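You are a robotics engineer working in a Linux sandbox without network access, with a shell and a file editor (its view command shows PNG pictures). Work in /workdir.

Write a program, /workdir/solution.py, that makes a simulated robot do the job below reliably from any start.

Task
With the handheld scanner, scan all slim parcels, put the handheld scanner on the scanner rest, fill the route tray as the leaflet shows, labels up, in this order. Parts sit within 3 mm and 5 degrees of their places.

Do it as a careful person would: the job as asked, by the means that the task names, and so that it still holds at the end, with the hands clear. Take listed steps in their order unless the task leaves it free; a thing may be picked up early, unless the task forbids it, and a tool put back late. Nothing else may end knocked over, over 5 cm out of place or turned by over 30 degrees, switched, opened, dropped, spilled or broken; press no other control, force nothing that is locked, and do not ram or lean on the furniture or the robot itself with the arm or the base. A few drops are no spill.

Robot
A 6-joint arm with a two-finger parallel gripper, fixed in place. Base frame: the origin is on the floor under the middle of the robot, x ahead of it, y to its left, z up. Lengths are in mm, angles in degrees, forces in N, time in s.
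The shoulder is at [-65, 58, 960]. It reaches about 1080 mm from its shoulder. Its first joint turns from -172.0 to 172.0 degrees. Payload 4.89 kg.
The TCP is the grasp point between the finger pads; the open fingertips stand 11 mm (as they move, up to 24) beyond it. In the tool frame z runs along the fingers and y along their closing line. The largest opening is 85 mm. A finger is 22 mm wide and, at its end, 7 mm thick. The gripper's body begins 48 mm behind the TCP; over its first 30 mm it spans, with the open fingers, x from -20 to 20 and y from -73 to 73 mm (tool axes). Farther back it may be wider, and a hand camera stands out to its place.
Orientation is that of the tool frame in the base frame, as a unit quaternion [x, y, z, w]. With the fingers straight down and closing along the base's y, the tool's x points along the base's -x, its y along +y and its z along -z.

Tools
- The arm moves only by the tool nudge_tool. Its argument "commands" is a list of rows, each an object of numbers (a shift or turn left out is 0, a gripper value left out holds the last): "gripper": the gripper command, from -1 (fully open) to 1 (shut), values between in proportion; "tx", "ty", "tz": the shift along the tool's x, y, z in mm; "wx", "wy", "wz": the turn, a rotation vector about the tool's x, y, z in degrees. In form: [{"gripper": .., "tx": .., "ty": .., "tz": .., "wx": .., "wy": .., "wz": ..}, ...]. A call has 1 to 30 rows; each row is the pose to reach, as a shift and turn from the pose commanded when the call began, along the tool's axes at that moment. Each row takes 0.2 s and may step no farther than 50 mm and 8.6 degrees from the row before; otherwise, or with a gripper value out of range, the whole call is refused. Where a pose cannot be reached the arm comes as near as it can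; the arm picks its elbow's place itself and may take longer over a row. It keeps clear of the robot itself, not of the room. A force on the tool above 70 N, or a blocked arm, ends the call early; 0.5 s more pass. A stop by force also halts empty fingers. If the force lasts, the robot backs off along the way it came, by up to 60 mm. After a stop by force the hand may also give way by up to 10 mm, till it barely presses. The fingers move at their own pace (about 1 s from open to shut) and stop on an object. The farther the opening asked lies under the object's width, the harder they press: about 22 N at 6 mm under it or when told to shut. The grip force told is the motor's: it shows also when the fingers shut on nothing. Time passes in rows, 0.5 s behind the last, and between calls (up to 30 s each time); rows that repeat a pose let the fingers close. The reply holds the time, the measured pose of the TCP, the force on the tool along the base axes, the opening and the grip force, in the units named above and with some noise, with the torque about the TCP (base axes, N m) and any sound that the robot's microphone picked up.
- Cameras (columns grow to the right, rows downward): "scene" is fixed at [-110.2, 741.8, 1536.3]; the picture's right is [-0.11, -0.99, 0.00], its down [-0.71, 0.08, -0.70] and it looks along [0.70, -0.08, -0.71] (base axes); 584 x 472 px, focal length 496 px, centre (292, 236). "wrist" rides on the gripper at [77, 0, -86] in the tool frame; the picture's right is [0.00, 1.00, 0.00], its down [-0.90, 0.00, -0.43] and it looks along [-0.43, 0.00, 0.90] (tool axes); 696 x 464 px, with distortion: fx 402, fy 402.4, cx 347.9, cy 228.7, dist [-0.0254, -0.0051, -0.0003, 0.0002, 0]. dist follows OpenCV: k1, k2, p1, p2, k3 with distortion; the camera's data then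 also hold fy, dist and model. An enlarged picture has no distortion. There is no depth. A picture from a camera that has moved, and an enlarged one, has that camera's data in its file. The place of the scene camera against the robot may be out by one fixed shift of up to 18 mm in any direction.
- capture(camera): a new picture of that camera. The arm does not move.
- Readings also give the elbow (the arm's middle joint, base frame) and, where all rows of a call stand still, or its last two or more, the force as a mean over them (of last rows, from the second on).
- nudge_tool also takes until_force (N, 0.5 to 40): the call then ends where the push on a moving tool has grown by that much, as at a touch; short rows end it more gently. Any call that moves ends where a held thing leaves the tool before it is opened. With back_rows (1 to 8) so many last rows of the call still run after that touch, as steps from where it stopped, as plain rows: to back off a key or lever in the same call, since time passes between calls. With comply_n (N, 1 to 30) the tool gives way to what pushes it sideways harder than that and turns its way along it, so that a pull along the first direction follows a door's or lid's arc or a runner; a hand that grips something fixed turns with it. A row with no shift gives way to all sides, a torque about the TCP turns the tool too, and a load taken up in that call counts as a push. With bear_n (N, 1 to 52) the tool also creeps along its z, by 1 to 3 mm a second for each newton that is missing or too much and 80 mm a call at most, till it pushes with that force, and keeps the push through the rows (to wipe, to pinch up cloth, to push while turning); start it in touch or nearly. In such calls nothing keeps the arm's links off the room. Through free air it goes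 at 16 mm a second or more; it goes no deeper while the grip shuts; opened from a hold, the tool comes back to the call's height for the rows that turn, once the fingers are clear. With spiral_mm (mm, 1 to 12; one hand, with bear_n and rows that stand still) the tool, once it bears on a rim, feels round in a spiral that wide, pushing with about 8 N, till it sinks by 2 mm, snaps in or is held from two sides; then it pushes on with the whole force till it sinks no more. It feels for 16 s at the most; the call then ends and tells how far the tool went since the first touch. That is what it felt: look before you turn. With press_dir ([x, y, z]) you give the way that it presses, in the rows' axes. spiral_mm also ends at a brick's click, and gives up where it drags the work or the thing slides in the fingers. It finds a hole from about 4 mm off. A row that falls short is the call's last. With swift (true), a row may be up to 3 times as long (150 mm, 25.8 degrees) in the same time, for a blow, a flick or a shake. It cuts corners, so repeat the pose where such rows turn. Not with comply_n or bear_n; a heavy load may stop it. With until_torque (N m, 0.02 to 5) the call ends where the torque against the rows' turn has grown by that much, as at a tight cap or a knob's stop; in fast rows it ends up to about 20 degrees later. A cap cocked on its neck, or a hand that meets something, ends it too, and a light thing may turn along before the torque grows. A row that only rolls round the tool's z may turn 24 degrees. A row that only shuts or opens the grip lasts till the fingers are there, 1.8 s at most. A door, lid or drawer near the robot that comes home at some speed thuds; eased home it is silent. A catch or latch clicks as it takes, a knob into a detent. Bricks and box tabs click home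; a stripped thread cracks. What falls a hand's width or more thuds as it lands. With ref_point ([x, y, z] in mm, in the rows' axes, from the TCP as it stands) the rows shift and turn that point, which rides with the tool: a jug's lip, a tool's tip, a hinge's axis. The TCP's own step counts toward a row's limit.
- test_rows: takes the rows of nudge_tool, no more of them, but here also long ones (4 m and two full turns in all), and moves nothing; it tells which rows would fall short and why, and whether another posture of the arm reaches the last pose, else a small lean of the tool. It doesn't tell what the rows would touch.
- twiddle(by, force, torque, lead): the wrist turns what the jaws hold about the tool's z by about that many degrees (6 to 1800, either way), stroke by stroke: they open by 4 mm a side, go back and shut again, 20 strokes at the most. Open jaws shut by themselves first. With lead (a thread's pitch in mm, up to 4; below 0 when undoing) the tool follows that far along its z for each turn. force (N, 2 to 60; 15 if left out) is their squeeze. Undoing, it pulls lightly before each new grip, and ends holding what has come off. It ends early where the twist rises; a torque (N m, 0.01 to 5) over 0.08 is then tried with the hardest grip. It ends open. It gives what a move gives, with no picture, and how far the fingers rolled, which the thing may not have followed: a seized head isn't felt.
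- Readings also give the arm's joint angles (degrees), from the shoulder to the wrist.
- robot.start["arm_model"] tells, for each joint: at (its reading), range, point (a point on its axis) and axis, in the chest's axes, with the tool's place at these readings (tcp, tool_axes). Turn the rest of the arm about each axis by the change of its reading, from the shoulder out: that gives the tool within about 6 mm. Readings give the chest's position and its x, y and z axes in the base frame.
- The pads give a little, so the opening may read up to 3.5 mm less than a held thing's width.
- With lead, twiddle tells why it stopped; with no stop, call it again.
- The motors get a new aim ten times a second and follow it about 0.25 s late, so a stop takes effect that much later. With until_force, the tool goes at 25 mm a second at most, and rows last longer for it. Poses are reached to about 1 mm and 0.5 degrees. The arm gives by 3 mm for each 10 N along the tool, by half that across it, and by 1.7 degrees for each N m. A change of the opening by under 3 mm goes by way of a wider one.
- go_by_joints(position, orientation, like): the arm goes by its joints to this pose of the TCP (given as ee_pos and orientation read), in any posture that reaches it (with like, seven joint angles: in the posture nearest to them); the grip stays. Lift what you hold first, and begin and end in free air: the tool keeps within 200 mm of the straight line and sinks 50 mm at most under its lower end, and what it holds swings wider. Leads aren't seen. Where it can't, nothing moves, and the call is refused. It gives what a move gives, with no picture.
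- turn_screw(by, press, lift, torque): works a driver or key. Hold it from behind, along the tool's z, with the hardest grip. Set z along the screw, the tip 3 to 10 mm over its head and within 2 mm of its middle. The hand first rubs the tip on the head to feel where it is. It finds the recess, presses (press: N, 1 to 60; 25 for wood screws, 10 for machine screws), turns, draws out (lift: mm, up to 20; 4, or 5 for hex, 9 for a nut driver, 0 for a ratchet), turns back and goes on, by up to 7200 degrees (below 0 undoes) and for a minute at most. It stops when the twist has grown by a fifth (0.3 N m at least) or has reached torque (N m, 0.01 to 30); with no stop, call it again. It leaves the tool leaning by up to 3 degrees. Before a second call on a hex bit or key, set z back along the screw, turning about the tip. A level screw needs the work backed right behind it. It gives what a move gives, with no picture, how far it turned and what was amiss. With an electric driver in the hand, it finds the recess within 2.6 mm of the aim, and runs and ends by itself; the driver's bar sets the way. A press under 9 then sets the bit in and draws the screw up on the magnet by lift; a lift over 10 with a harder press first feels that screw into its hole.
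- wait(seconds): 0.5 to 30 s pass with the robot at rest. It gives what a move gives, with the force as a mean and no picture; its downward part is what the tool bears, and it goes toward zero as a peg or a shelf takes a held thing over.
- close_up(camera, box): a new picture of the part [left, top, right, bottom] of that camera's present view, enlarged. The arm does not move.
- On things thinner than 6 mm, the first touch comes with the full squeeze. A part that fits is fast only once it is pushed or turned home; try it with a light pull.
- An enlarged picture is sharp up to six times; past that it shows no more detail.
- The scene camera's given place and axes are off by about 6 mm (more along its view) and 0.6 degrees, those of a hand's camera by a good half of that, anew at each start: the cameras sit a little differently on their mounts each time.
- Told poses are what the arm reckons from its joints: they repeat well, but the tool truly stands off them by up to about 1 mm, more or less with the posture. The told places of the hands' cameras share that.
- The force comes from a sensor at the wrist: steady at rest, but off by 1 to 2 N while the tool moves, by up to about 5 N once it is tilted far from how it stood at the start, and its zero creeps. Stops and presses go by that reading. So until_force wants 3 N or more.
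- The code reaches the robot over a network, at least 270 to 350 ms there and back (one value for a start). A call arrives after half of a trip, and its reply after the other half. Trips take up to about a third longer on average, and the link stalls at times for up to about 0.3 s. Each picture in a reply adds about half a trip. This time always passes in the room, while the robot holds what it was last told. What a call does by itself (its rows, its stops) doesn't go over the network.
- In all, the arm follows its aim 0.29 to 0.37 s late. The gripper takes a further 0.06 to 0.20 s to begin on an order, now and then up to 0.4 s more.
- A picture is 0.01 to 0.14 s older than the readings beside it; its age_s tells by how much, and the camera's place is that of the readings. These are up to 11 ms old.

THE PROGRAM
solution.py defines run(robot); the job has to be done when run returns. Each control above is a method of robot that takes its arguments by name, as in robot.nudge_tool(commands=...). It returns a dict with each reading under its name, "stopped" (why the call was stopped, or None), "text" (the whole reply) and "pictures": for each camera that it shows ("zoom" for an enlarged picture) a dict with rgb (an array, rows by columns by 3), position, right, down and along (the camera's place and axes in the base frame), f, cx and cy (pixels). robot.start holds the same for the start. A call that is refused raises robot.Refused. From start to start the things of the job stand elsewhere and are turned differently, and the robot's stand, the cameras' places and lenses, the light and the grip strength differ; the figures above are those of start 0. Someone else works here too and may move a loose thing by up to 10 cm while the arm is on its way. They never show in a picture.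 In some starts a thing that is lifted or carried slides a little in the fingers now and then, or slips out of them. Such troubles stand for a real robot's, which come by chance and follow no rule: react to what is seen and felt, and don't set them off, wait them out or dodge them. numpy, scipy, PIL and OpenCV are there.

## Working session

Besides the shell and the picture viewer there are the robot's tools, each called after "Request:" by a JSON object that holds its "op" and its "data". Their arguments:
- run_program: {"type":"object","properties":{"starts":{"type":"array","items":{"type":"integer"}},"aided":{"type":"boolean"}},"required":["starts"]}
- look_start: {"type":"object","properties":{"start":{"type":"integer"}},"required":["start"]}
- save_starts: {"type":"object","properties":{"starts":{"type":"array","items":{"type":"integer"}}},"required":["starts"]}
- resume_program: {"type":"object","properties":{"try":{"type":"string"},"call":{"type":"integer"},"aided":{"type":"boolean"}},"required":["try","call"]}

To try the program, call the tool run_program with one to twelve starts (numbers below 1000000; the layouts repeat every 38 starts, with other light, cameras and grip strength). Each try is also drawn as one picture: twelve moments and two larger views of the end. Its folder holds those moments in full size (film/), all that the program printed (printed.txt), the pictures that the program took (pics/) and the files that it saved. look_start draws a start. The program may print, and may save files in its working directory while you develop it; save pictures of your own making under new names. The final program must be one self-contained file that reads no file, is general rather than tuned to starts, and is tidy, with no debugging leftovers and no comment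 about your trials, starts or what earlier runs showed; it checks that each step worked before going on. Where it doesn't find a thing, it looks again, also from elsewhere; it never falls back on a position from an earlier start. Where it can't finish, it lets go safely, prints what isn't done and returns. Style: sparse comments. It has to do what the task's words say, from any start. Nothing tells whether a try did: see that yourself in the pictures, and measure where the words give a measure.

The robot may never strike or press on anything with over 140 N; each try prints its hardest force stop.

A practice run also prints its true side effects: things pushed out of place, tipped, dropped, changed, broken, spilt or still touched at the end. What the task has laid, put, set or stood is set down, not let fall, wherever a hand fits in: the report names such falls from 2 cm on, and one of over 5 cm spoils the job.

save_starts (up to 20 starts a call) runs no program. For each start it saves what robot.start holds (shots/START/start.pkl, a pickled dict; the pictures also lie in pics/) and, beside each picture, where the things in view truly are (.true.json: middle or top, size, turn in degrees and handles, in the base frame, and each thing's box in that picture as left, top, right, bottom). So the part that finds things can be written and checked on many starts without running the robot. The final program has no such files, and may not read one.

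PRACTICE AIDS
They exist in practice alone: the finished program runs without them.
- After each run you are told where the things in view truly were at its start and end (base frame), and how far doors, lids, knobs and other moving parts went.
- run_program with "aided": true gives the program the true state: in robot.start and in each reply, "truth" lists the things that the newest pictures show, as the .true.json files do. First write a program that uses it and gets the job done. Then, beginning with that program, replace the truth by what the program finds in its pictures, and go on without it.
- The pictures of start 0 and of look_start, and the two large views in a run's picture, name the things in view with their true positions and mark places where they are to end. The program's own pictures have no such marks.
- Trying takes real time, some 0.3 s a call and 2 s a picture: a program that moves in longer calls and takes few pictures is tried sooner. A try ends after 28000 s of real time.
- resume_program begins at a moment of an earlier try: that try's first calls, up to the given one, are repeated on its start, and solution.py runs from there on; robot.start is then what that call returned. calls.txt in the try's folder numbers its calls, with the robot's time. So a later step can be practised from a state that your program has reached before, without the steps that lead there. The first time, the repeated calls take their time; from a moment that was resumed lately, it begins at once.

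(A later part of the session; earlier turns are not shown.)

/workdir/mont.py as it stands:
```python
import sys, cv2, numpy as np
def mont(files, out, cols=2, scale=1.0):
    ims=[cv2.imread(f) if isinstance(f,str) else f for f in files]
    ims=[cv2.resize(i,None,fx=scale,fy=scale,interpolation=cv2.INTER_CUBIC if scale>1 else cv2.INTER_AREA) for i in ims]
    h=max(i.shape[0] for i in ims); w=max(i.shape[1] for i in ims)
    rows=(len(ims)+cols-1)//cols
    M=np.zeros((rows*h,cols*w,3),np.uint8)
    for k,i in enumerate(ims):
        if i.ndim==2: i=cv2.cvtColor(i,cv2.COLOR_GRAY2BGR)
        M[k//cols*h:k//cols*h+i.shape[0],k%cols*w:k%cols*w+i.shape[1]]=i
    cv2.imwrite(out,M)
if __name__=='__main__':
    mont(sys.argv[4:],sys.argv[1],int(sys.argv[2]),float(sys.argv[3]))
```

View /workdir/tmp/a.png

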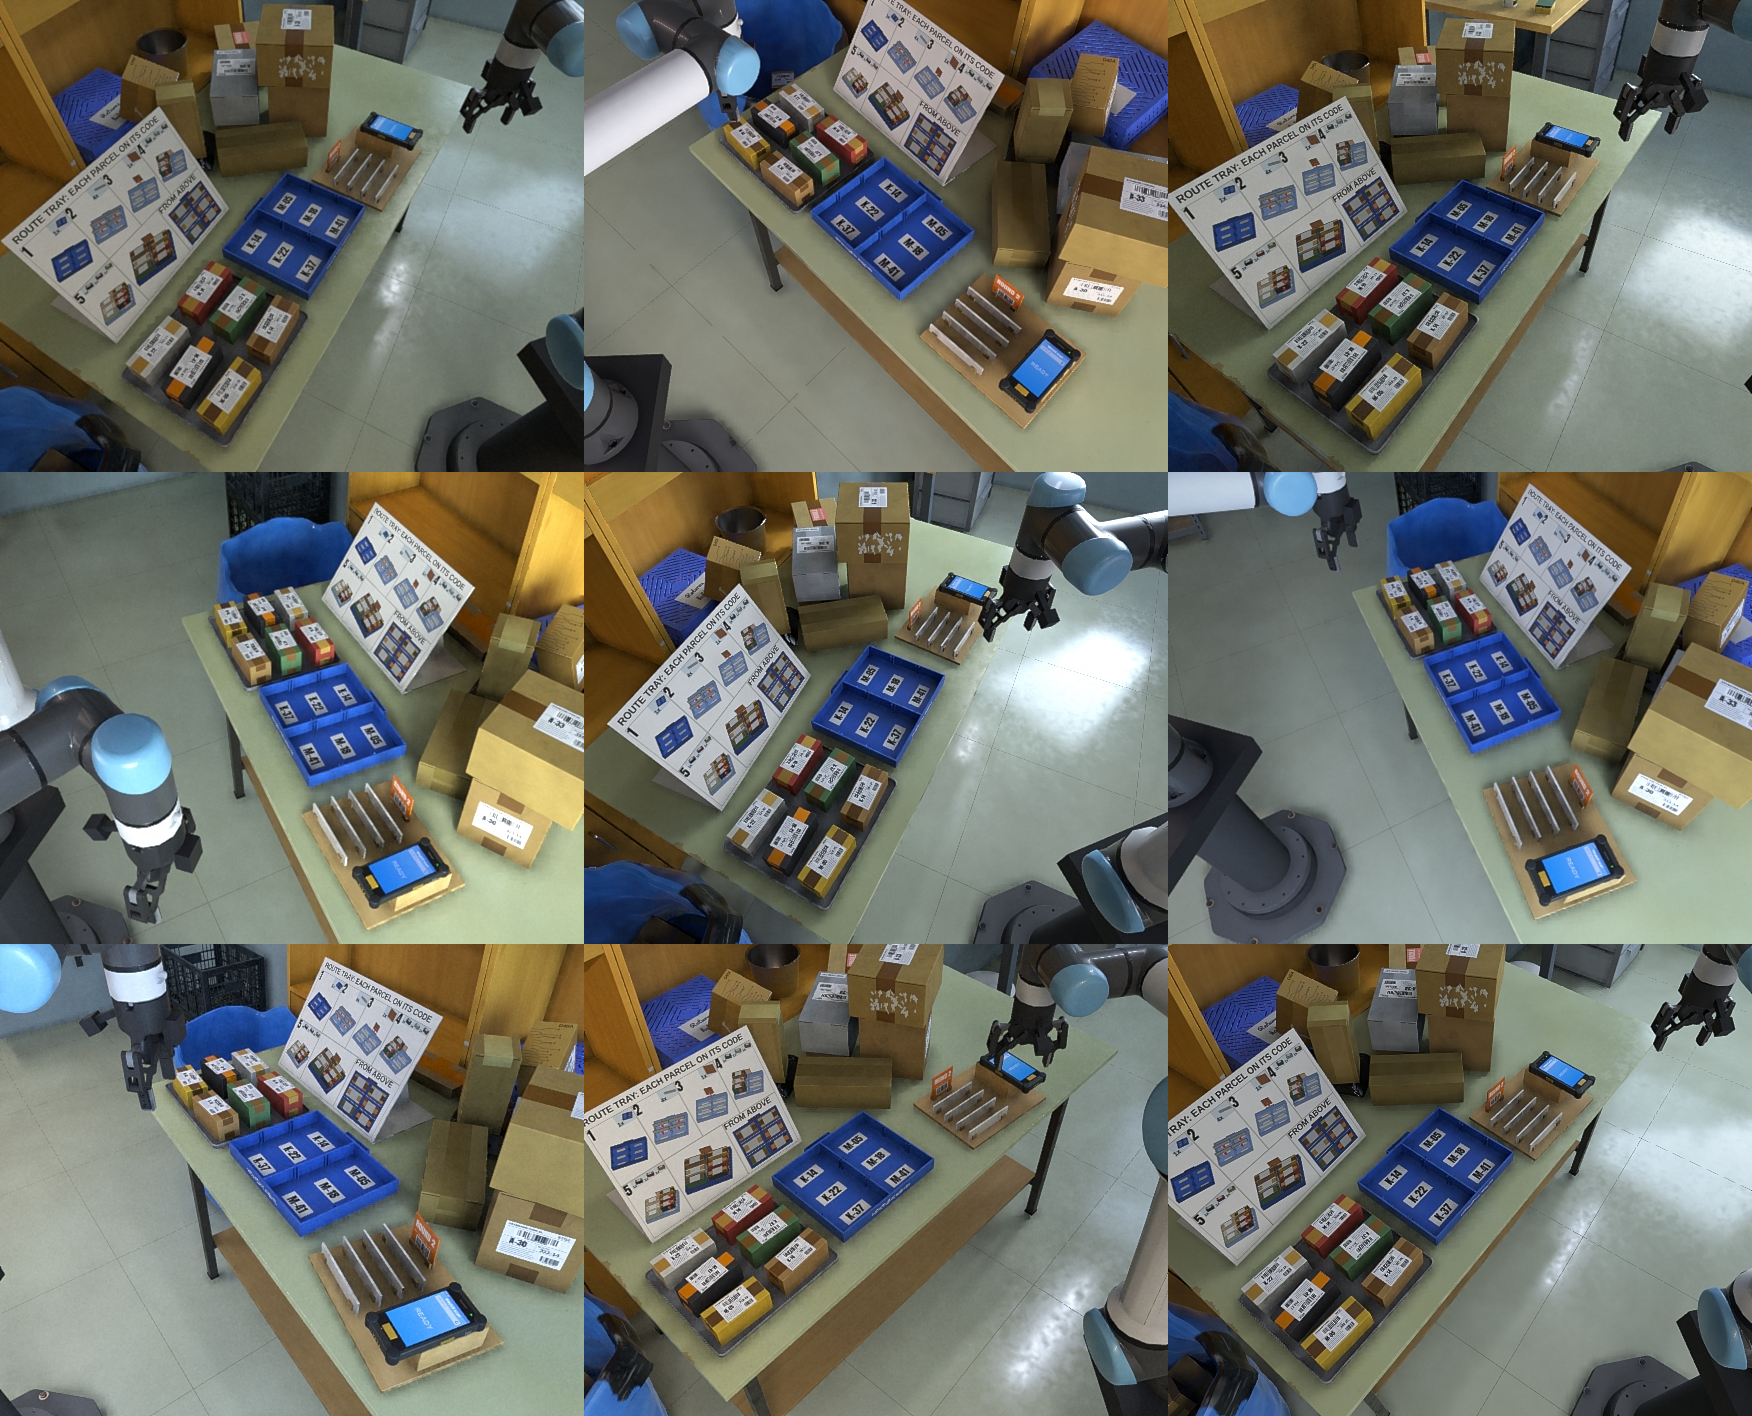

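View /workdir/tmp/b.png

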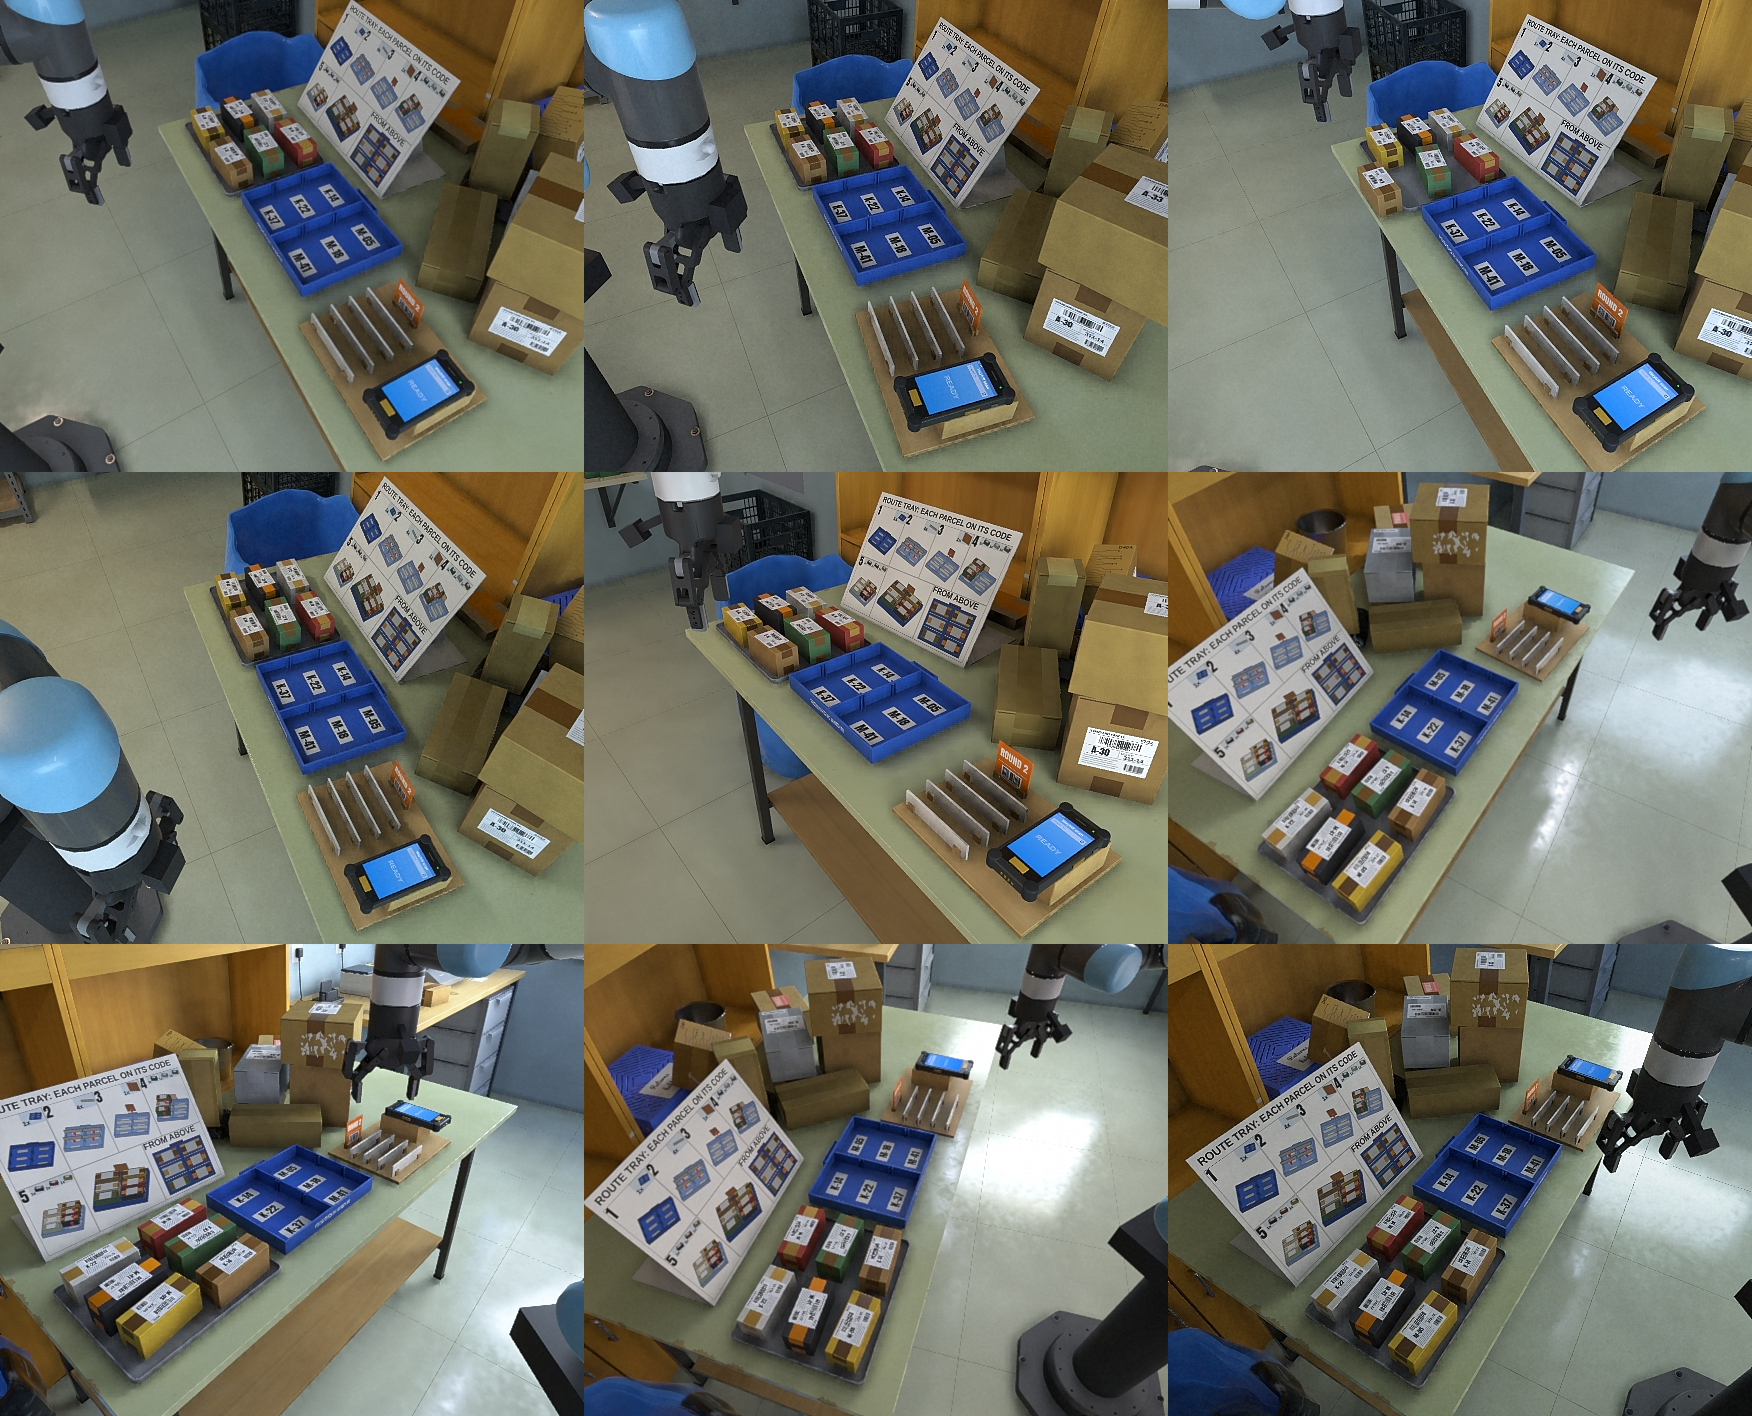

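```bash
cd /workdir; python3 - <<'EOF'
import pickle, json, numpy as np
for s in range(20):
    d=pickle.load(open(f'shots/{s}/start.pkl','rb'))
    t=json.load(open(f'shots/{s}/pics/000_scene.true.json'))['things']
    print(s,d['ee_pos'],d['orientation'],d['joint angles'],d['chest position'],d['width'])
    sc=d['pictures']['scene']; w=d['pictures']['wrist']; print('   cam',sc['position'],sc['along'],sc['f'],w['f'],w['cx'],w['cy'],w['dist'])
    print('      ',[(x['name'][:3],[int(v) for v in x.get('centre',x.get('top',[]))],x.get('yaw')) for x in t if 'size' in x and x['name']!='scanner rest'])
    for x in t:
        if 'size' not in x and s<3: print(x)
EOF
```

```text
0 [156.6, 526.3, 1054.3] [0.001, 1.0, 0.001, -0.002] [65.0, 4.9, 0.0, 97.9, 102.8, 89.8, 65.1] [-0.1, 0.1, 960.0] 85.2
   cam [-110.2  741.8 1536.3] [ 0.6995 -0.077  -0.7104] 495.9 402.0 347.9 228.7 [-0.0254 -0.0051 -0.0003  0.0002  0.    ]
       [('han', [883, 237, 820], -42.0), ('sli', [386, 708, 783], -46.0), ('sli', [415, 936, 780], -51.0), ('sli', [450, 765, 785], 129.0), ('sli', [285, 822, 781], -52.0), ('sli', [515, 821, 782], -47.0), ('sli', [350, 879, 784], 134.0), ('whi', [729, 291, 774], -42.0), ('whi', [756, 320, 774], -42.0), ('whi', [783, 350, 774], -42.0), ('whi', [810, 380, 774], -42.0), ('ora', [836, 410, 796], -42.0)]
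1 [559.5, 58.0, 1015.9] [-0.001, 1.0, 0.0, 0.0] [-8.9, 1.9, 0.0, 107.0, 108.8, 90.0, -8.9] [-0.0, 0.0, 960.0] 85.2
   cam [ -33.   686.7 1627.4] [ 0.5659 -0.1878 -0.8028] 441.1 402.0 347.9 228.7 [-0.0254 -0.0051 -0.0003  0.0002  0.    ]
       [('han', [805, 125, 820], -50.0), ('sli', [350, 602, 783], -46.0), ('sli', [379, 830, 780], -51.0), ('sli', [415, 659, 785], 129.0), ('sli', [250, 716, 781], -52.0), ('sli', [479, 715, 782], -47.0), ('sli', [314, 773, 784], 134.0), ('whi', [660, 200, 774], -50.0), ('whi', [691, 225, 774], -50.0), ('whi', [721, 251, 774], -50.0), ('whi', [752, 277, 774], -50.0), ('ora', [782, 302, 796], -50.0), ('woo', [760, 205, 780], -50.0)]
{'name': 'front scan key', 'centre': [759.0, 87.0, 829.0], 'handles': [[759.0, 87.0, 830.0]], 'moves': 'slides', 'axis': [0.0, 0.0, -1.0], 'now': -0.0, 'shut_open': [0.0, 1.0]}
{'name': 'left scan key', 'centre': [790.0, 161.0, 820.0], 'handles': [[789.0, 162.0, 820.0]], 'moves': 'slides', 'axis': [0.64, -0.77, 0.0], 'now': -0.0, 'shut_open': [0.0, 1.0]}
2 [325.7, 522.5, 1092.2] [-0.001, 1.0, 0.0, -0.001] [49.8, 11.0, 0.0, 85.2, 96.2, 89.9, 49.7] [0.0, -0.2, 960.0] 85.1
   cam [ 565.2 -357.6 1987.2] [ 0.0166  0.539  -0.8422] 631.6 402.0 347.9 228.7 [-0.0254 -0.0051 -0.0003  0.0002  0.    ]
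       [('han', [889, 64, 820], -47.0), ('sli', [386, 566, 783], -46.0), ('sli', [415, 794, 780], -51.0), ('sli', [450, 623, 785], 129.0), ('sli', [285, 681, 781], -52.0), ('sli', [515, 680, 782], -47.0), ('sli', [350, 737, 784], 134.0), ('whi', [740, 130, 774], -47.0), ('whi', [769, 158, 774], -47.0), ('whi', [798, 185, 774], -47.0), ('whi', [827, 213, 774], -47.0), ('ora', [856, 240, 796], -47.0), ('gre', [400, 680, 756], -49.0)]
3 [520.9, 207.2, 1056.0] [0.0, 1.0, 0.0, 0.0] [8.8, 0.7, 0.0, 102.2, 102.9, 90.0, 8.8] [0.1, 0.0, 960.0] 85.2
   cam [ -94.8  732.4 1513. ] [ 0.6816 -0.1903 -0.7066] 462.9 402.0 347.9 228.7 [-0.0254 -0.0051 -0.0003  0.0002  0.    ]
       [('han', [862, 167, 820], -47.0), ('sli', [386, 637, 783], -46.0), ('sli', [415, 865, 780], -51.0), ('sli', [450, 694, 785], 129.0), ('sli', [285, 751, 781], -52.0), ('sli', [515, 751, 782], -47.0), ('sli', [350, 808, 784], 134.0), ('whi', [714, 235, 774], -47.0), ('whi', [744, 262, 774], -47.0), ('whi', [773, 289, 774], -47.0), ('whi', [803, 316, 774], -47.0), ('ora', [832, 344, 796], -47.0), ('woo', [814, 245, 780], -47.0)]
4 [569.8, -117.4, 1061.1] [0.0, 1.0, 0.0, 0.0] [-27.8, 3.0, 0.0, 98.9, 102.0, 90.0, -27.8] [-0.1, 0.1, 959.9] 85.1
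   cam [ 873.6 -483.  1850.8] [-0.22    0.6543 -0.7236] 648.4 402.0 347.9 228.7 [-0.0254 -0.0051 -0.0003  0.0002  0.    ]
       [('han', [860, 146, 820], -47.0), ('sli', [386, 637, 783], -46.0), ('sli', [414, 865, 780], -51.0), ('sli', [450, 694, 785], 129.0), ('sli', [285, 751, 781], -52.0), ('sli', [515, 751, 782], -47.0), ('sli', [350, 808, 784], 134.0), ('whi', [711, 213, 774], -47.0), ('whi', [740, 240, 774], -47.0), ('whi', [769, 267, 774], -47.0), ('whi', [799, 295, 774], -47.0), ('ora', [828, 322, 796], -47.0)]
5 [551.2, 99.5, 1039.0] [-0.001, 1.0, -0.001, 0.0] [-4.1, 0.7, 0.0, 104.7, 105.4, 90.1, -4.1] [-0.0, 0.0, 960.1] 85.0
   cam [  60.3  561.  1658.2] [ 0.5459 -0.2039 -0.8127] 425.1 402.0 347.9 228.7 [-0.0254 -0.0051 -0.0003  0.0002  0.    ]
       [('han', [920, -45, 820], -52.0), ('sli', [421, 460, 783], -46.0), ('sli', [450, 688, 780], -51.0), ('sli', [486, 517, 785], 129.0), ('sli', [321, 575, 781], -52.0), ('sli', [550, 574, 782], -47.0), ('sli', [385, 631, 784], 134.0), ('whi', [778, 34, 774], -52.0), ('whi', [809, 59, 774], -52.0), ('whi', [841, 83, 774], -52.0), ('whi', [872, 108, 774], -52.0), ('ora', [903, 133, 796], -52.0), ('blu', [665, 335, 768], -49.0)]
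6 [284.0, 476.3, 1060.9] [-0.001, 1.0, 0.0, 0.0] [50.0, 3.4, 0.0, 98.5, 102.0, 90.0, 50.0] [-0.0, 0.0, 960.0] 85.1
   cam [ 777.8 -256.8 1635.7] [-0.1755  0.5646 -0.8065] 449.1 402.0 347.9 228.7 [-0.0254 -0.0051 -0.0003  0.0002  0.    ]
       [('han', [885, 38, 820], -55.0), ('sli', [386, 567, 783], -46.0), ('sli', [414, 794, 780], -51.0), ('sli', [450, 623, 785], 129.0), ('sli', [285, 681, 781], -52.0), ('sli', [515, 680, 782], -47.0), ('sli', [350, 737, 784], 134.0), ('whi', [746, 124, 774], -55.0), ('whi', [779, 147, 774], -55.0), ('whi', [812, 170, 774], -55.0), ('whi', [844, 193, 774], -55.0), ('ora', [877, 216, 796], -55.0), ('gre', [400, 680, 756], -49.0)]
7 [446.0, 298.7, 1045.1] [-0.001, 1.0, 0.001, -0.001] [21.7, -1.4, 0.0, 105.8, 104.4, 89.9, 21.6] [0.1, -0.0, 960.0] 85.2
   cam [ 765.9 -338.3 1481.9] [-0.1345  0.7359 -0.6636] 521.9 402.0 347.9 228.7 [-0.0254 -0.0051 -0.0003  0.0002  0.    ]
       [('han', [883, 95, 820], -59.0), ('sli', [421, 602, 783], -46.0), ('sli', [450, 830, 780], -51.0), ('sli', [485, 659, 785], 129.0), ('sli', [321, 716, 781], -52.0), ('sli', [550, 715, 782], -47.0), ('sli', [385, 773, 784], 134.0), ('whi', [752, 191, 774], -59.0), ('whi', [786, 212, 774], -59.0), ('whi', [820, 233, 774], -59.0), ('whi', [854, 253, 774], -59.0), ('ora', [889, 274, 796], -59.0), ('blu', [665, 477, 768], -49.0)]
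8 [581.5, 204.7, 1069.0] [0.0, 1.0, 0.0, 0.0] [7.6, 7.9, 0.0, 92.4, 100.3, 90.0, 7.6] [0.0, 0.1, 959.9] 85.2
   cam [-363.9  554.3 1872.9] [ 0.647  -0.056  -0.7605] 639.9 402.0 347.9 228.7 [-0.0254 -0.0051 -0.0003  0.0002  0.    ]
       [('han', [853, 126, 820], -54.0), ('sli', [350, 672, 783], -46.0), ('sli', [379, 900, 780], -51.0), ('sli', [415, 729, 785], 129.0), ('sli', [250, 787, 781], -52.0), ('sli', [480, 786, 782], -47.0), ('sli', [315, 843, 784], 134.0), ('whi', [713, 210, 774], -54.0), ('whi', [745, 234, 774], -54.0), ('whi', [778, 258, 774], -54.0), ('whi', [810, 281, 774], -54.0), ('ora', [842, 305, 796], -54.0), ('woo', [813, 209, 780], -54.0)]
9 [625.5, 32.4, 1043.9] [0.0, 1.0, 0.0, 0.0] [-10.4, 9.4, 0.0, 94.4, 103.8, 90.0, -10.4] [-0.1, 0.1, 960.1] 85.1
   cam [ -35.4  628.1 1680.4] [ 0.5455 -0.1061 -0.8314] 472.4 402.0 347.9 228.7 [-0.0254 -0.0051 -0.0003  0.0002  0.    ]
       [('han', [797, 185, 820], -51.0), ('sli', [350, 673, 783], -46.0), ('sli', [379, 900, 780], -51.0), ('sli', [415, 729, 785], 129.0), ('sli', [250, 787, 781], -52.0), ('sli', [479, 786, 782], -47.0), ('sli', [314, 844, 784], 134.0), ('whi', [654, 262, 774], -51.0), ('whi', [685, 287, 774], -51.0), ('whi', [717, 312, 774], -51.0), ('whi', [748, 338, 774], -51.0), ('ora', [779, 363, 796], -51.0), ('woo', [754, 266, 780], -51.0)]
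10 [372.0, 314.1, 1034.8] [0.0, 1.0, 0.0, 0.0] [27.6, -7.6, 0.0, 113.0, 105.5, 90.0, 27.6] [-0.0, 0.1, 960.0] 85.2
   cam [ 793.9 -174.6 1563.3] [-0.167   0.6482 -0.743 ] 498.1 402.0 347.9 228.7 [-0.0254 -0.0051 -0.0003  0.0002  0.    ]
       [('han', [895, 185, 820], -48.0), ('sli', [421, 672, 783], -46.0), ('sli', [450, 900, 780], -51.0), ('sli', [486, 729, 785], 129.0), ('sli', [321, 787, 781], -52.0), ('sli', [550, 786, 782], -47.0), ('sli', [385, 843, 784], 134.0), ('whi', [747, 254, 774], -48.0), ('whi', [777, 281, 774], -48.0), ('whi', [807, 308, 774], -48.0), ('whi', [836, 335, 774], -48.0), ('ora', [866, 362, 796], -48.0)]
11 [560.3, -19.5, 1042.0] [0.0, 1.0, 0.0, 0.001] [-17.8, 0.5, 0.0, 104.5, 105.0, 90.0, -17.7] [0.1, -0.1, 960.0] 85.2
   cam [ 866.3 -337.8 1483.6] [-0.2426  0.7008 -0.6709] 508.1 402.0 347.9 228.7 [-0.0254 -0.0051 -0.0003  0.0002  0.    ]
       [('han', [857, 56, 820], -54.0), ('sli', [386, 566, 783], -46.0), ('sli', [415, 794, 780], -51.0), ('sli', [450, 623, 785], 129.0), ('sli', [285, 681, 781], -52.0), ('sli', [515, 680, 782], -47.0), ('sli', [350, 737, 784], 134.0), ('whi', [718, 141, 774], -54.0), ('whi', [750, 165, 774], -54.0), ('whi', [782, 188, 774], -54.0), ('whi', [815, 212, 774], -54.0), ('ora', [847, 235, 796], -54.0)]
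12 [383.3, 465.5, 1071.6] [0.001, 1.0, 0.001, 0.0] [41.5, 8.7, 0.0, 91.0, 99.8, 89.9, 41.6] [-0.1, -0.1, 960.1] 85.3
   cam [ 770.6 -249.8 1496.1] [-0.174   0.7173 -0.6747] 525.2 402.0 347.9 228.7 [-0.0254 -0.0051 -0.0003  0.0002  0.    ]
       [('han', [903, 191, 820], -46.0), ('sli', [367, 624, 779], 132.0), ('sli', [450, 900, 780], -51.0), ('sli', [467, 709, 785], -60.0), ('sli', [321, 787, 781], -52.0), ('sli', [550, 786, 782], -47.0), ('sli', [385, 843, 784], 134.0), ('whi', [753, 255, 774], -46.0), ('whi', [782, 283, 774], -46.0), ('whi', [810, 311, 774], -46.0), ('whi', [839, 339, 774], -46.0), ('ora', [868, 367, 796], -46.0), ('blu', [665, 547, 768], -49.0)]
13 [552.3, -95.0, 1099.1] [0.0, 1.0, 0.0, 0.0] [-26.5, -0.9, 0.0, 97.3, 96.4, 90.0, -26.5] [-0.1, -0.1, 959.9] 85.1
   cam [ 749.9 -198.9 1633.2] [-0.2146  0.5782 -0.7872] 503.6 402.0 347.9 228.7 [-0.0254 -0.0051 -0.0003  0.0002  0.    ]
       [('han', [816, 129, 820], -49.0), ('sli', [350, 602, 783], -46.0), ('sli', [379, 830, 780], -51.0), ('sli', [415, 659, 785], 129.0), ('sli', [250, 716, 781], -52.0), ('sli', [479, 715, 782], -47.0), ('sli', [314, 773, 784], 134.0), ('whi', [670, 200, 774], -49.0), ('whi', [700, 227, 774], -49.0), ('whi', [730, 253, 774], -49.0), ('whi', [760, 280, 774], -49.0), ('ora', [790, 306, 796], -49.0)]
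14 [489.7, 204.4, 1062.8] [-0.001, 1.0, 0.0, 0.0] [9.1, -3.7, 0.0, 105.4, 101.6, 90.0, 8.9] [0.0, -0.0, 960.1] 85.2
   cam [ 777.4 -470.5 1415.6] [-0.0727  0.8079 -0.5848] 560.2 402.0 347.9 228.7 [-0.0254 -0.0051 -0.0003  0.0002  0.    ]
       [('han', [962, 34, 820], -49.0), ('sli', [456, 566, 783], -46.0), ('sli', [485, 794, 780], -51.0), ('sli', [521, 623, 785], 129.0), ('sli', [356, 681, 781], -52.0), ('sli', [586, 680, 782], -47.0), ('sli', [421, 737, 784], 134.0), ('whi', [816, 106, 774], -49.0), ('whi', [846, 133, 774], -49.0), ('whi', [876, 159, 774], -49.0), ('whi', [906, 185, 774], -49.0), ('ora', [936, 211, 796], -49.0), ('blu', [700, 441, 768], -49.0)]
15 [520.1, 108.8, 1051.2] [0.0, 1.0, 0.0, 0.0] [-3.2, -3.8, 0.0, 107.1, 103.4, 90.0, -3.1] [0.0, 0.1, 959.8] 85.2
   cam [   6.4  689.9 1598.6] [ 0.6163 -0.1905 -0.7641] 454.4 402.0 347.9 228.7 [-0.0254 -0.0051 -0.0003  0.0002  0.    ]
       [('han', [921, 122, 820], -54.0), ('sli', [456, 637, 783], -46.0), ('sli', [485, 865, 780], -51.0), ('sli', [521, 694, 785], 129.0), ('sli', [356, 751, 781], -52.0), ('sli', [585, 751, 782], -47.0), ('sli', [420, 808, 784], 134.0), ('whi', [782, 206, 774], -54.0), ('whi', [814, 230, 774], -54.0), ('whi', [846, 253, 774], -54.0), ('whi', [879, 277, 774], -54.0), ('ora', [911, 300, 796], -54.0)]
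16 [431.5, 293.8, 1045.5] [-0.001, 1.0, 0.0, -0.001] [21.8, -3.5, 0.0, 107.7, 104.2, 89.9, 21.8] [-0.0, -0.0, 960.1] 85.1
   cam [-292.2  537.7 1379.4] [ 0.8249 -0.0962 -0.557 ] 462.9 402.0 347.9 228.7 [-0.0254 -0.0051 -0.0003  0.0002  0.    ]
       [('han', [792, 72, 820], -49.0), ('sli', [315, 567, 783], -46.0), ('sli', [344, 794, 780], -51.0), ('sli', [379, 623, 785], 129.0), ('sli', [233, 682, 781], 138.0), ('sli', [444, 680, 782], -47.0), ('sli', [279, 737, 784], 134.0), ('whi', [645, 144, 774], -49.0), ('whi', [675, 170, 774], -49.0), ('whi', [705, 197, 774], -49.0), ('whi', [735, 223, 774], -49.0), ('ora', [765, 249, 796], -49.0), ('blu', [559, 441, 768], -49.0)]
17 [531.5, 137.4, 1001.8] [-0.001, 1.0, 0.001, 0.002] [0.4, 0.8, 0.0, 110.3, 111.3, 89.9, 0.2] [-0.2, -0.0, 960.1] 85.2
   cam [ -34.2  838.5 1547.5] [ 0.5804 -0.3385 -0.7406] 429.7 402.0 347.9 228.7 [-0.0254 -0.0051 -0.0003  0.0002  0.    ]
       [('han', [805, 118, 820], -49.0), ('sli', [350, 602, 783], -46.0), ('sli', [379, 829, 780], -51.0), ('sli', [415, 658, 785], 129.0), ('sli', [250, 716, 781], -52.0), ('sli', [480, 715, 782], -47.0), ('sli', [315, 773, 784], 134.0), ('whi', [660, 191, 774], -49.0), ('whi', [690, 217, 774], -49.0), ('whi', [720, 243, 774], -49.0), ('whi', [751, 269, 774], -49.0), ('ora', [781, 296, 796], -49.0), ('woo', [759, 198, 780], -49.0)]
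18 [286.9, 367.0, 1063.2] [-0.001, 1.0, 0.0, 0.001] [40.2, -10.2, 0.0, 111.0, 100.9, 90.0, 40.1] [0.0, 0.0, 960.1] 85.2
   cam [ -90.6  756.2 1544.1] [ 0.6479 -0.2074 -0.733 ] 457.0 402.0 347.9 228.7 [-0.0254 -0.0051 -0.0003  0.0002  0.    ]
       [('han', [805, 114, 820], -50.0), ('sli', [350, 602, 783], -46.0), ('sli', [379, 830, 780], -51.0), ('sli', [415, 659, 785], 129.0), ('sli', [250, 716, 781], -52.0), ('sli', [479, 715, 782], -47.0), ('sli', [314, 773, 784], 134.0), ('whi', [660, 188, 774], -50.0), ('whi', [691, 214, 774], -50.0), ('whi', [721, 240, 774], -50.0), ('whi', [752, 266, 774], -50.0), ('ora', [782, 292, 796], -50.0), ('blu', [594, 477, 768], -49.0)]
19 [391.8, 314.8, 1095.3] [-0.001, 1.0, 0.0, 0.0] [26.5, -7.0, 0.0, 103.5, 96.5, 90.0, 26.3] [-0.1, -0.1, 960.0] 85.2
   cam [  84.   659.9 1667.4] [ 0.5295 -0.1403 -0.8366] 440.7 402.0 347.9 228.7 [-0.0254 -0.0051 -0.0003  0.0002  0.    ]
       [('han', [888, 128, 820], -50.0), ('sli', [421, 602, 783], -46.0), ('sli', [450, 829, 780], -51.0), ('sli', [486, 658, 785], 129.0), ('sli', [321, 716, 781], -52.0), ('sli', [550, 715, 782], -47.0), ('sli', [385, 773, 784], 134.0), ('whi', [743, 203, 774], -50.0), ('whi', [774, 228, 774], -50.0), ('whi', [804, 254, 774], -50.0), ('whi', [835, 280, 774], -50.0), ('ora', [866, 306, 796], -50.0)]
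```

```bash
cd /workdir; python3 - <<'EOF'
import pickle, json, numpy as np, glob
seen=set()
for s in range(20):
  for c in ('scene','wrist'):
    t=json.load(open(f'shots/{s}/pics/000_{c}.true.json'))['things']
    for x in t:
        if x['name'] not in ('slim parcel','white divider','handheld scanner','scanner rest','orange route card'):
            print(s,c,x)
EOF
python3 mont.py tmp/a.png 3 0.9 shots/{1,2,3,4,5,8,12,14,16}/pics/000_wrist.png
```

```text
1 scene {'name': 'front scan key', 'centre': [759.0, 87.0, 829.0], 'handles': [[759.0, 87.0, 830.0]], 'moves': 'slides', 'axis': [0.0, 0.0, -1.0], 'now': -0.0, 'shut_open': [0.0, 1.0]}
1 scene {'name': 'left scan key', 'centre': [790.0, 161.0, 820.0], 'handles': [[789.0, 162.0, 820.0]], 'moves': 'slides', 'axis': [0.64, -0.77, 0.0], 'now': -0.0, 'shut_open': [0.0, 1.0]}
1 scene {'name': 'wooden parts stand', 'centre': [760.0, 205.0, 780.0], 'size': [270.0, 210.0, 60.0], 'yaw': -50.0, 'tilt': 0, 'foot_top_z': [750.0, 810.0], 'box': [311, 116, 422, 212]}
1 wrist {'name': 'front scan key', 'centre': [759.0, 87.0, 829.0], 'handles': [[759.0, 87.0, 830.0]], 'moves': 'slides', 'axis': [0.0, 0.0, -1.0], 'now': -0.0, 'shut_open': [0.0, 1.0], 'box': [370, 362, 397, 382]}
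1 wrist {'name': 'left scan key', 'centre': [790.0, 161.0, 820.0], 'handles': [[789.0, 162.0, 820.0]], 'moves': 'slides', 'axis': [0.64, -0.77, 0.0], 'now': -0.0, 'shut_open': [0.0, 1.0], 'box': [450, 378, 465, 396]}
1 wrist {'name': 'wooden parts stand', 'centre': [760.0, 205.0, 780.0], 'size': [270.0, 210.0, 60.0], 'yaw': -50.0, 'tilt': 0, 'foot_top_z': [750.0, 810.0], 'box': [330, 172, 642, 419]}
2 scene {'name': 'grey inbound tray', 'centre': [400.0, 680.0, 756.0], 'size': [310.0, 260.0, 12.0], 'yaw': -49.0, 'tilt': 0, 'foot_top_z': [750.0, 762.0], 'box': [134, 99, 291, 214]}
2 wrist {'name': 'grey inbound tray', 'centre': [400.0, 680.0, 756.0], 'size': [310.0, 260.0, 12.0], 'yaw': -49.0, 'tilt': 0, 'foot_top_z': [750.0, 762.0], 'box': [305, -16, 653, 324]}
3 scene {'name': 'front scan key', 'centre': [819.0, 127.0, 829.0], 'handles': [[819.0, 127.0, 830.0]], 'moves': 'slides', 'axis': [0.0, 0.0, -1.0], 'now': -0.0, 'shut_open': [0.0, 1.0]}
3 scene {'name': 'left scan key', 'centre': [846.0, 203.0, 820.0], 'handles': [[845.0, 203.0, 820.0]], 'moves': 'slides', 'axis': [0.68, -0.74, 0.0], 'now': -0.0, 'shut_open': [0.0, 1.0]}
3 scene {'name': 'wooden parts stand', 'centre': [814.0, 245.0, 780.0], 'size': [270.0, 210.0, 60.0], 'yaw': -47.0, 'tilt': 0, 'foot_top_z': [750.0, 810.0], 'box': [318, 137, 432, 217]}
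3 wrist {'name': 'front scan key', 'centre': [819.0, 127.0, 829.0], 'handles': [[819.0, 127.0, 830.0]], 'moves': 'slides', 'axis': [0.0, 0.0, -1.0], 'now': -0.0, 'shut_open': [0.0, 1.0], 'box': [266, 401, 288, 417]}
3 wrist {'name': 'left scan key', 'centre': [846.0, 203.0, 820.0], 'handles': [[845.0, 203.0, 820.0]], 'moves': 'slides', 'axis': [0.68, -0.74, 0.0], 'now': -0.0, 'shut_open': [0.0, 1.0], 'box': [339, 411, 352, 426]}
3 wrist {'name': 'wooden parts stand', 'centre': [814.0, 245.0, 780.0], 'size': [270.0, 210.0, 60.0], 'yaw': -47.0, 'tilt': 0, 'foot_top_z': [750.0, 810.0], 'box': [245, 237, 502, 444]}
4 scene {'name': 'front scan key', 'centre': [817.0, 106.0, 829.0], 'handles': [[817.0, 106.0, 830.0]], 'moves': 'slides', 'axis': [0.0, 0.0, -1.0], 'now': -0.0, 'shut_open': [0.0, 1.0], 'box': [366, 403, 378, 417]}
4 wrist {'name': 'front scan key', 'centre': [817.0, 106.0, 829.0], 'handles': [[817.0, 106.0, 830.0]], 'moves': 'slides', 'axis': [0.0, 0.0, -1.0], 'now': -0.0, 'shut_open': [0.0, 1.0]}
5 scene {'name': 'blue route tray', 'centre': [665.0, 335.0, 768.0], 'size': [292.0, 242.0, 36.0], 'yaw': -49.0, 'tilt': 0, 'foot_top_z': [750.0, 786.0], 'box': [227, 173, 361, 296]}
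5 scene {'name': 'front scan key', 'centre': [874.0, -82.0, 829.0], 'handles': [[874.0, -82.0, 830.0]], 'moves': 'slides', 'axis': [0.0, 0.0, -1.0], 'now': -0.0, 'shut_open': [0.0, 1.0]}
5 scene {'name': 'left scan key', 'centre': [907.0, -8.0, 820.0], 'handles': [[906.0, -8.0, 820.0]], 'moves': 'slides', 'axis': [0.62, -0.78, 0.0], 'now': -0.0, 'shut_open': [0.0, 1.0]}
5 wrist {'name': 'blue route tray', 'centre': [665.0, 335.0, 768.0], 'size': [292.0, 242.0, 36.0], 'yaw': -49.0, 'tilt': 0, 'foot_top_z': [750.0, 786.0], 'box': [388, 44, 711, 361]}
5 wrist {'name': 'front scan key', 'centre': [874.0, -82.0, 829.0], 'handles': [[874.0, -82.0, 830.0]], 'moves': 'slides', 'axis': [0.0, 0.0, -1.0], 'now': -0.0, 'shut_open': [0.0, 1.0], 'box': [170, 433, 191, 449]}
5 wrist {'name': 'left scan key', 'centre': [907.0, -8.0, 820.0], 'handles': [[906.0, -8.0, 820.0]], 'moves': 'slides', 'axis': [0.62, -0.78, 0.0], 'now': -0.0, 'shut_open': [0.0, 1.0], 'box': [244, 445, 259, 460]}
6 scene {'name': 'grey inbound tray', 'centre': [400.0, 680.0, 756.0], 'size': [310.0, 260.0, 12.0], 'yaw': -49.0, 'tilt': 0, 'foot_top_z': [750.0, 762.0], 'box': [208, 101, 329, 189]}
6 wrist {'name': 'grey inbound tray', 'centre': [400.0, 680.0, 756.0], 'size': [310.0, 260.0, 12.0], 'yaw': -49.0, 'tilt': 0, 'foot_top_z': [750.0, 762.0], 'box': [354, 33, 707, 367]}
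7 scene {'name': 'blue route tray', 'centre': [665.0, 477.0, 768.0], 'size': [292.0, 242.0, 36.0], 'yaw': -49.0, 'tilt': 0, 'foot_top_z': [750.0, 786.0], 'box': [229, 166, 399, 293]}
7 wrist {'name': 'blue route tray', 'centre': [665.0, 477.0, 768.0], 'size': [292.0, 242.0, 36.0], 'yaw': -49.0, 'tilt': 0, 'foot_top_z': [750.0, 786.0], 'box': [338, 165, 677, 451]}
8 scene {'name': 'front scan key', 'centre': [805.0, 91.0, 829.0], 'handles': [[805.0, 91.0, 830.0]], 'moves': 'slides', 'axis': [0.0, 0.0, -1.0], 'now': -0.0, 'shut_open': [0.0, 1.0], 'box': [442, 130, 452, 137]}
8 scene {'name': 'left scan key', 'centre': [840.0, 164.0, 820.0], 'handles': [[840.0, 164.0, 820.0]], 'moves': 'slides', 'axis': [0.59, -0.81, 0.0], 'now': -0.0, 'shut_open': [0.0, 1.0]}
8 scene {'name': 'wooden parts stand', 'centre': [813.0, 209.0, 780.0], 'size': [270.0, 210.0, 60.0], 'yaw': -54.0, 'tilt': 0, 'foot_top_z': [750.0, 810.0], 'box': [329, 116, 462, 206]}
8 wrist {'name': 'front scan key', 'centre': [805.0, 91.0, 829.0], 'handles': [[805.0, 91.0, 830.0]], 'moves': 'slides', 'axis': [0.0, 0.0, -1.0], 'now': -0.0, 'shut_open': [0.0, 1.0], 'box': [231, 346, 254, 363]}
8 wrist {'name': 'left scan key', 'centre': [840.0, 164.0, 820.0], 'handles': [[840.0, 164.0, 820.0]], 'moves': 'slides', 'axis': [0.59, -0.81, 0.0], 'now': -0.0, 'shut_open': [0.0, 1.0], 'box': [305, 364, 319, 381]}
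8 wrist {'name': 'wooden parts stand', 'centre': [813.0, 209.0, 780.0], 'size': [270.0, 210.0, 60.0], 'yaw': -54.0, 'tilt': 0, 'foot_top_z': [750.0, 810.0], 'box': [215, 192, 484, 405]}
9 scene {'name': 'front scan key', 'centre': [752.0, 148.0, 829.0], 'handles': [[752.0, 148.0, 830.0]], 'moves': 'slides', 'axis': [0.0, 0.0, -1.0], 'now': -0.0, 'shut_open': [0.0, 1.0], 'box': [410, 135, 418, 142]}
9 scene {'name': 'left scan key', 'centre': [783.0, 221.0, 820.0], 'handles': [[783.0, 222.0, 820.0]], 'moves': 'slides', 'axis': [0.63, -0.78, 0.0], 'now': -0.0, 'shut_open': [0.0, 1.0]}
9 scene {'name': 'wooden parts stand', 'centre': [754.0, 266.0, 780.0], 'size': [270.0, 210.0, 60.0], 'yaw': -51.0, 'tilt': 0, 'foot_top_z': [750.0, 810.0], 'box': [301, 118, 426, 217]}
9 wrist {'name': 'front scan key', 'centre': [752.0, 148.0, 829.0], 'handles': [[752.0, 148.0, 830.0]], 'moves': 'slides', 'axis': [0.0, 0.0, -1.0], 'now': -0.0, 'shut_open': [0.0, 1.0], 'box': [465, 276, 494, 298]}
9 wrist {'name': 'left scan key', 'centre': [783.0, 221.0, 820.0], 'handles': [[783.0, 222.0, 820.0]], 'moves': 'slides', 'axis': [0.63, -0.78, 0.0], 'now': -0.0, 'shut_open': [0.0, 1.0], 'box': [540, 298, 549, 309]}
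9 wrist {'name': 'wooden parts stand', 'centre': [754.0, 266.0, 780.0], 'size': [270.0, 210.0, 60.0], 'yaw': -51.0, 'tilt': 0, 'foot_top_z': [750.0, 810.0], 'box': [410, 88, 711, 332]}
11 scene {'name': 'front scan key', 'centre': [809.0, 22.0, 829.0], 'handles': [[809.0, 22.0, 830.0]], 'moves': 'slides', 'axis': [0.0, 0.0, -1.0], 'now': -0.0, 'shut_open': [0.0, 1.0], 'box': [325, 389, 338, 406]}
11 scene {'name': 'left scan key', 'centre': [845.0, 94.0, 820.0], 'handles': [[844.0, 95.0, 820.0]], 'moves': 'slides', 'axis': [0.59, -0.81, 0.0], 'now': -0.0, 'shut_open': [0.0, 1.0]}
11 scene {'name': 'right scan key', 'centre': [889.0, 33.0, 820.0], 'handles': [[889.0, 33.0, 820.0]], 'moves': 'slides', 'axis': [-0.59, 0.81, 0.0], 'now': -0.0, 'shut_open': [0.0, 1.0], 'box': [381, 408, 396, 415]}
11 wrist {'name': 'front scan key', 'centre': [809.0, 22.0, 829.0], 'handles': [[809.0, 22.0, 830.0]], 'moves': 'slides', 'axis': [0.0, 0.0, -1.0], 'now': -0.0, 'shut_open': [0.0, 1.0], 'box': [378, 379, 403, 396]}
11 wrist {'name': 'left scan key', 'centre': [845.0, 94.0, 820.0], 'handles': [[844.0, 95.0, 820.0]], 'moves': 'slides', 'axis': [0.59, -0.81, 0.0], 'now': -0.0, 'shut_open': [0.0, 1.0], 'box': [447, 396, 460, 413]}
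11 wrist {'name': 'right scan key', 'centre': [889.0, 33.0, 820.0], 'handles': [[889.0, 33.0, 820.0]], 'moves': 'slides', 'axis': [-0.59, 0.81, 0.0], 'now': -0.0, 'shut_open': [0.0, 1.0]}
12 scene {'name': 'blue route tray', 'centre': [665.0, 547.0, 768.0], 'size': [292.0, 242.0, 36.0], 'yaw': -49.0, 'tilt': 0, 'foot_top_z': [750.0, 786.0], 'box': [253, 176, 429, 311]}
12 wrist {'name': 'blue route tray', 'centre': [665.0, 547.0, 768.0], 'size': [292.0, 242.0, 36.0], 'yaw': -49.0, 'tilt': 0, 'foot_top_z': [750.0, 786.0], 'box': [261, 215, 535, 459]}
13 scene {'name': 'front scan key', 'centre': [772.0, 90.0, 829.0], 'handles': [[772.0, 90.0, 830.0]], 'moves': 'slides', 'axis': [0.0, 0.0, -1.0], 'now': -0.0, 'shut_open': [0.0, 1.0], 'box': [359, 404, 371, 420]}
13 wrist {'name': 'front scan key', 'centre': [772.0, 90.0, 829.0], 'handles': [[772.0, 90.0, 830.0]], 'moves': 'slides', 'axis': [0.0, 0.0, -1.0], 'now': -0.0, 'shut_open': [0.0, 1.0]}
14 scene {'name': 'blue route tray', 'centre': [700.0, 441.0, 768.0], 'size': [292.0, 242.0, 36.0], 'yaw': -49.0, 'tilt': 0, 'foot_top_z': [750.0, 786.0], 'box': [205, 170, 387, 292]}
14 wrist {'name': 'blue route tray', 'centre': [700.0, 441.0, 768.0], 'size': [292.0, 242.0, 36.0], 'yaw': -49.0, 'tilt': 0, 'foot_top_z': [750.0, 786.0], 'box': [385, 147, 712, 429]}
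15 scene {'name': 'front scan key', 'centre': [873.0, 87.0, 829.0], 'handles': [[873.0, 87.0, 830.0]], 'moves': 'slides', 'axis': [0.0, 0.0, -1.0], 'now': -0.0, 'shut_open': [0.0, 1.0]}
15 wrist {'name': 'front scan key', 'centre': [873.0, 87.0, 829.0], 'handles': [[873.0, 87.0, 830.0]], 'moves': 'slides', 'axis': [0.0, 0.0, -1.0], 'now': -0.0, 'shut_open': [0.0, 1.0], 'box': [320, 448, 342, 461]}
16 scene {'name': 'blue route tray', 'centre': [559.0, 441.0, 768.0], 'size': [292.0, 242.0, 36.0], 'yaw': -49.0, 'tilt': 0, 'foot_top_z': [750.0, 786.0], 'box': [205, 200, 373, 312]}
16 wrist {'name': 'blue route tray', 'centre': [559.0, 441.0, 768.0], 'size': [292.0, 242.0, 36.0], 'yaw': -49.0, 'tilt': 0, 'foot_top_z': [750.0, 786.0], 'box': [310, 60, 675, 392]}
17 scene {'name': 'front scan key', 'centre': [761.0, 80.0, 829.0], 'handles': [[761.0, 80.0, 830.0]], 'moves': 'slides', 'axis': [0.0, 0.0, -1.0], 'now': -0.0, 'shut_open': [0.0, 1.0]}
17 scene {'name': 'left scan key', 'centre': [790.0, 154.0, 820.0], 'handles': [[789.0, 155.0, 820.0]], 'moves': 'slides', 'axis': [0.65, -0.76, 0.0], 'now': -0.0, 'shut_open': [0.0, 1.0]}
17 scene {'name': 'wooden parts stand', 'centre': [759.0, 198.0, 780.0], 'size': [270.0, 210.0, 60.0], 'yaw': -49.0, 'tilt': 0, 'foot_top_z': [750.0, 810.0], 'box': [296, 112, 389, 195]}
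17 wrist {'name': 'front scan key', 'centre': [761.0, 80.0, 829.0], 'handles': [[761.0, 80.0, 830.0]], 'moves': 'slides', 'axis': [0.0, 0.0, -1.0], 'now': -0.0, 'shut_open': [0.0, 1.0], 'box': [269, 404, 296, 424]}
17 wrist {'name': 'left scan key', 'centre': [790.0, 154.0, 820.0], 'handles': [[789.0, 155.0, 820.0]], 'moves': 'slides', 'axis': [0.65, -0.76, 0.0], 'now': -0.0, 'shut_open': [0.0, 1.0], 'box': [357, 418, 373, 436]}
17 wrist {'name': 'wooden parts stand', 'centre': [759.0, 198.0, 780.0], 'size': [270.0, 210.0, 60.0], 'yaw': -49.0, 'tilt': 0, 'foot_top_z': [750.0, 810.0], 'box': [244, 206, 534, 457]}
18 scene {'name': 'blue route tray', 'centre': [594.0, 477.0, 768.0], 'size': [292.0, 242.0, 36.0], 'yaw': -49.0, 'tilt': 0, 'foot_top_z': [750.0, 786.0], 'box': [244, 169, 395, 295]}
18 wrist {'name': 'blue route tray', 'centre': [594.0, 477.0, 768.0], 'size': [292.0, 242.0, 36.0], 'yaw': -49.0, 'tilt': 0, 'foot_top_z': [750.0, 786.0], 'box': [287, 236, 542, 473]}
```

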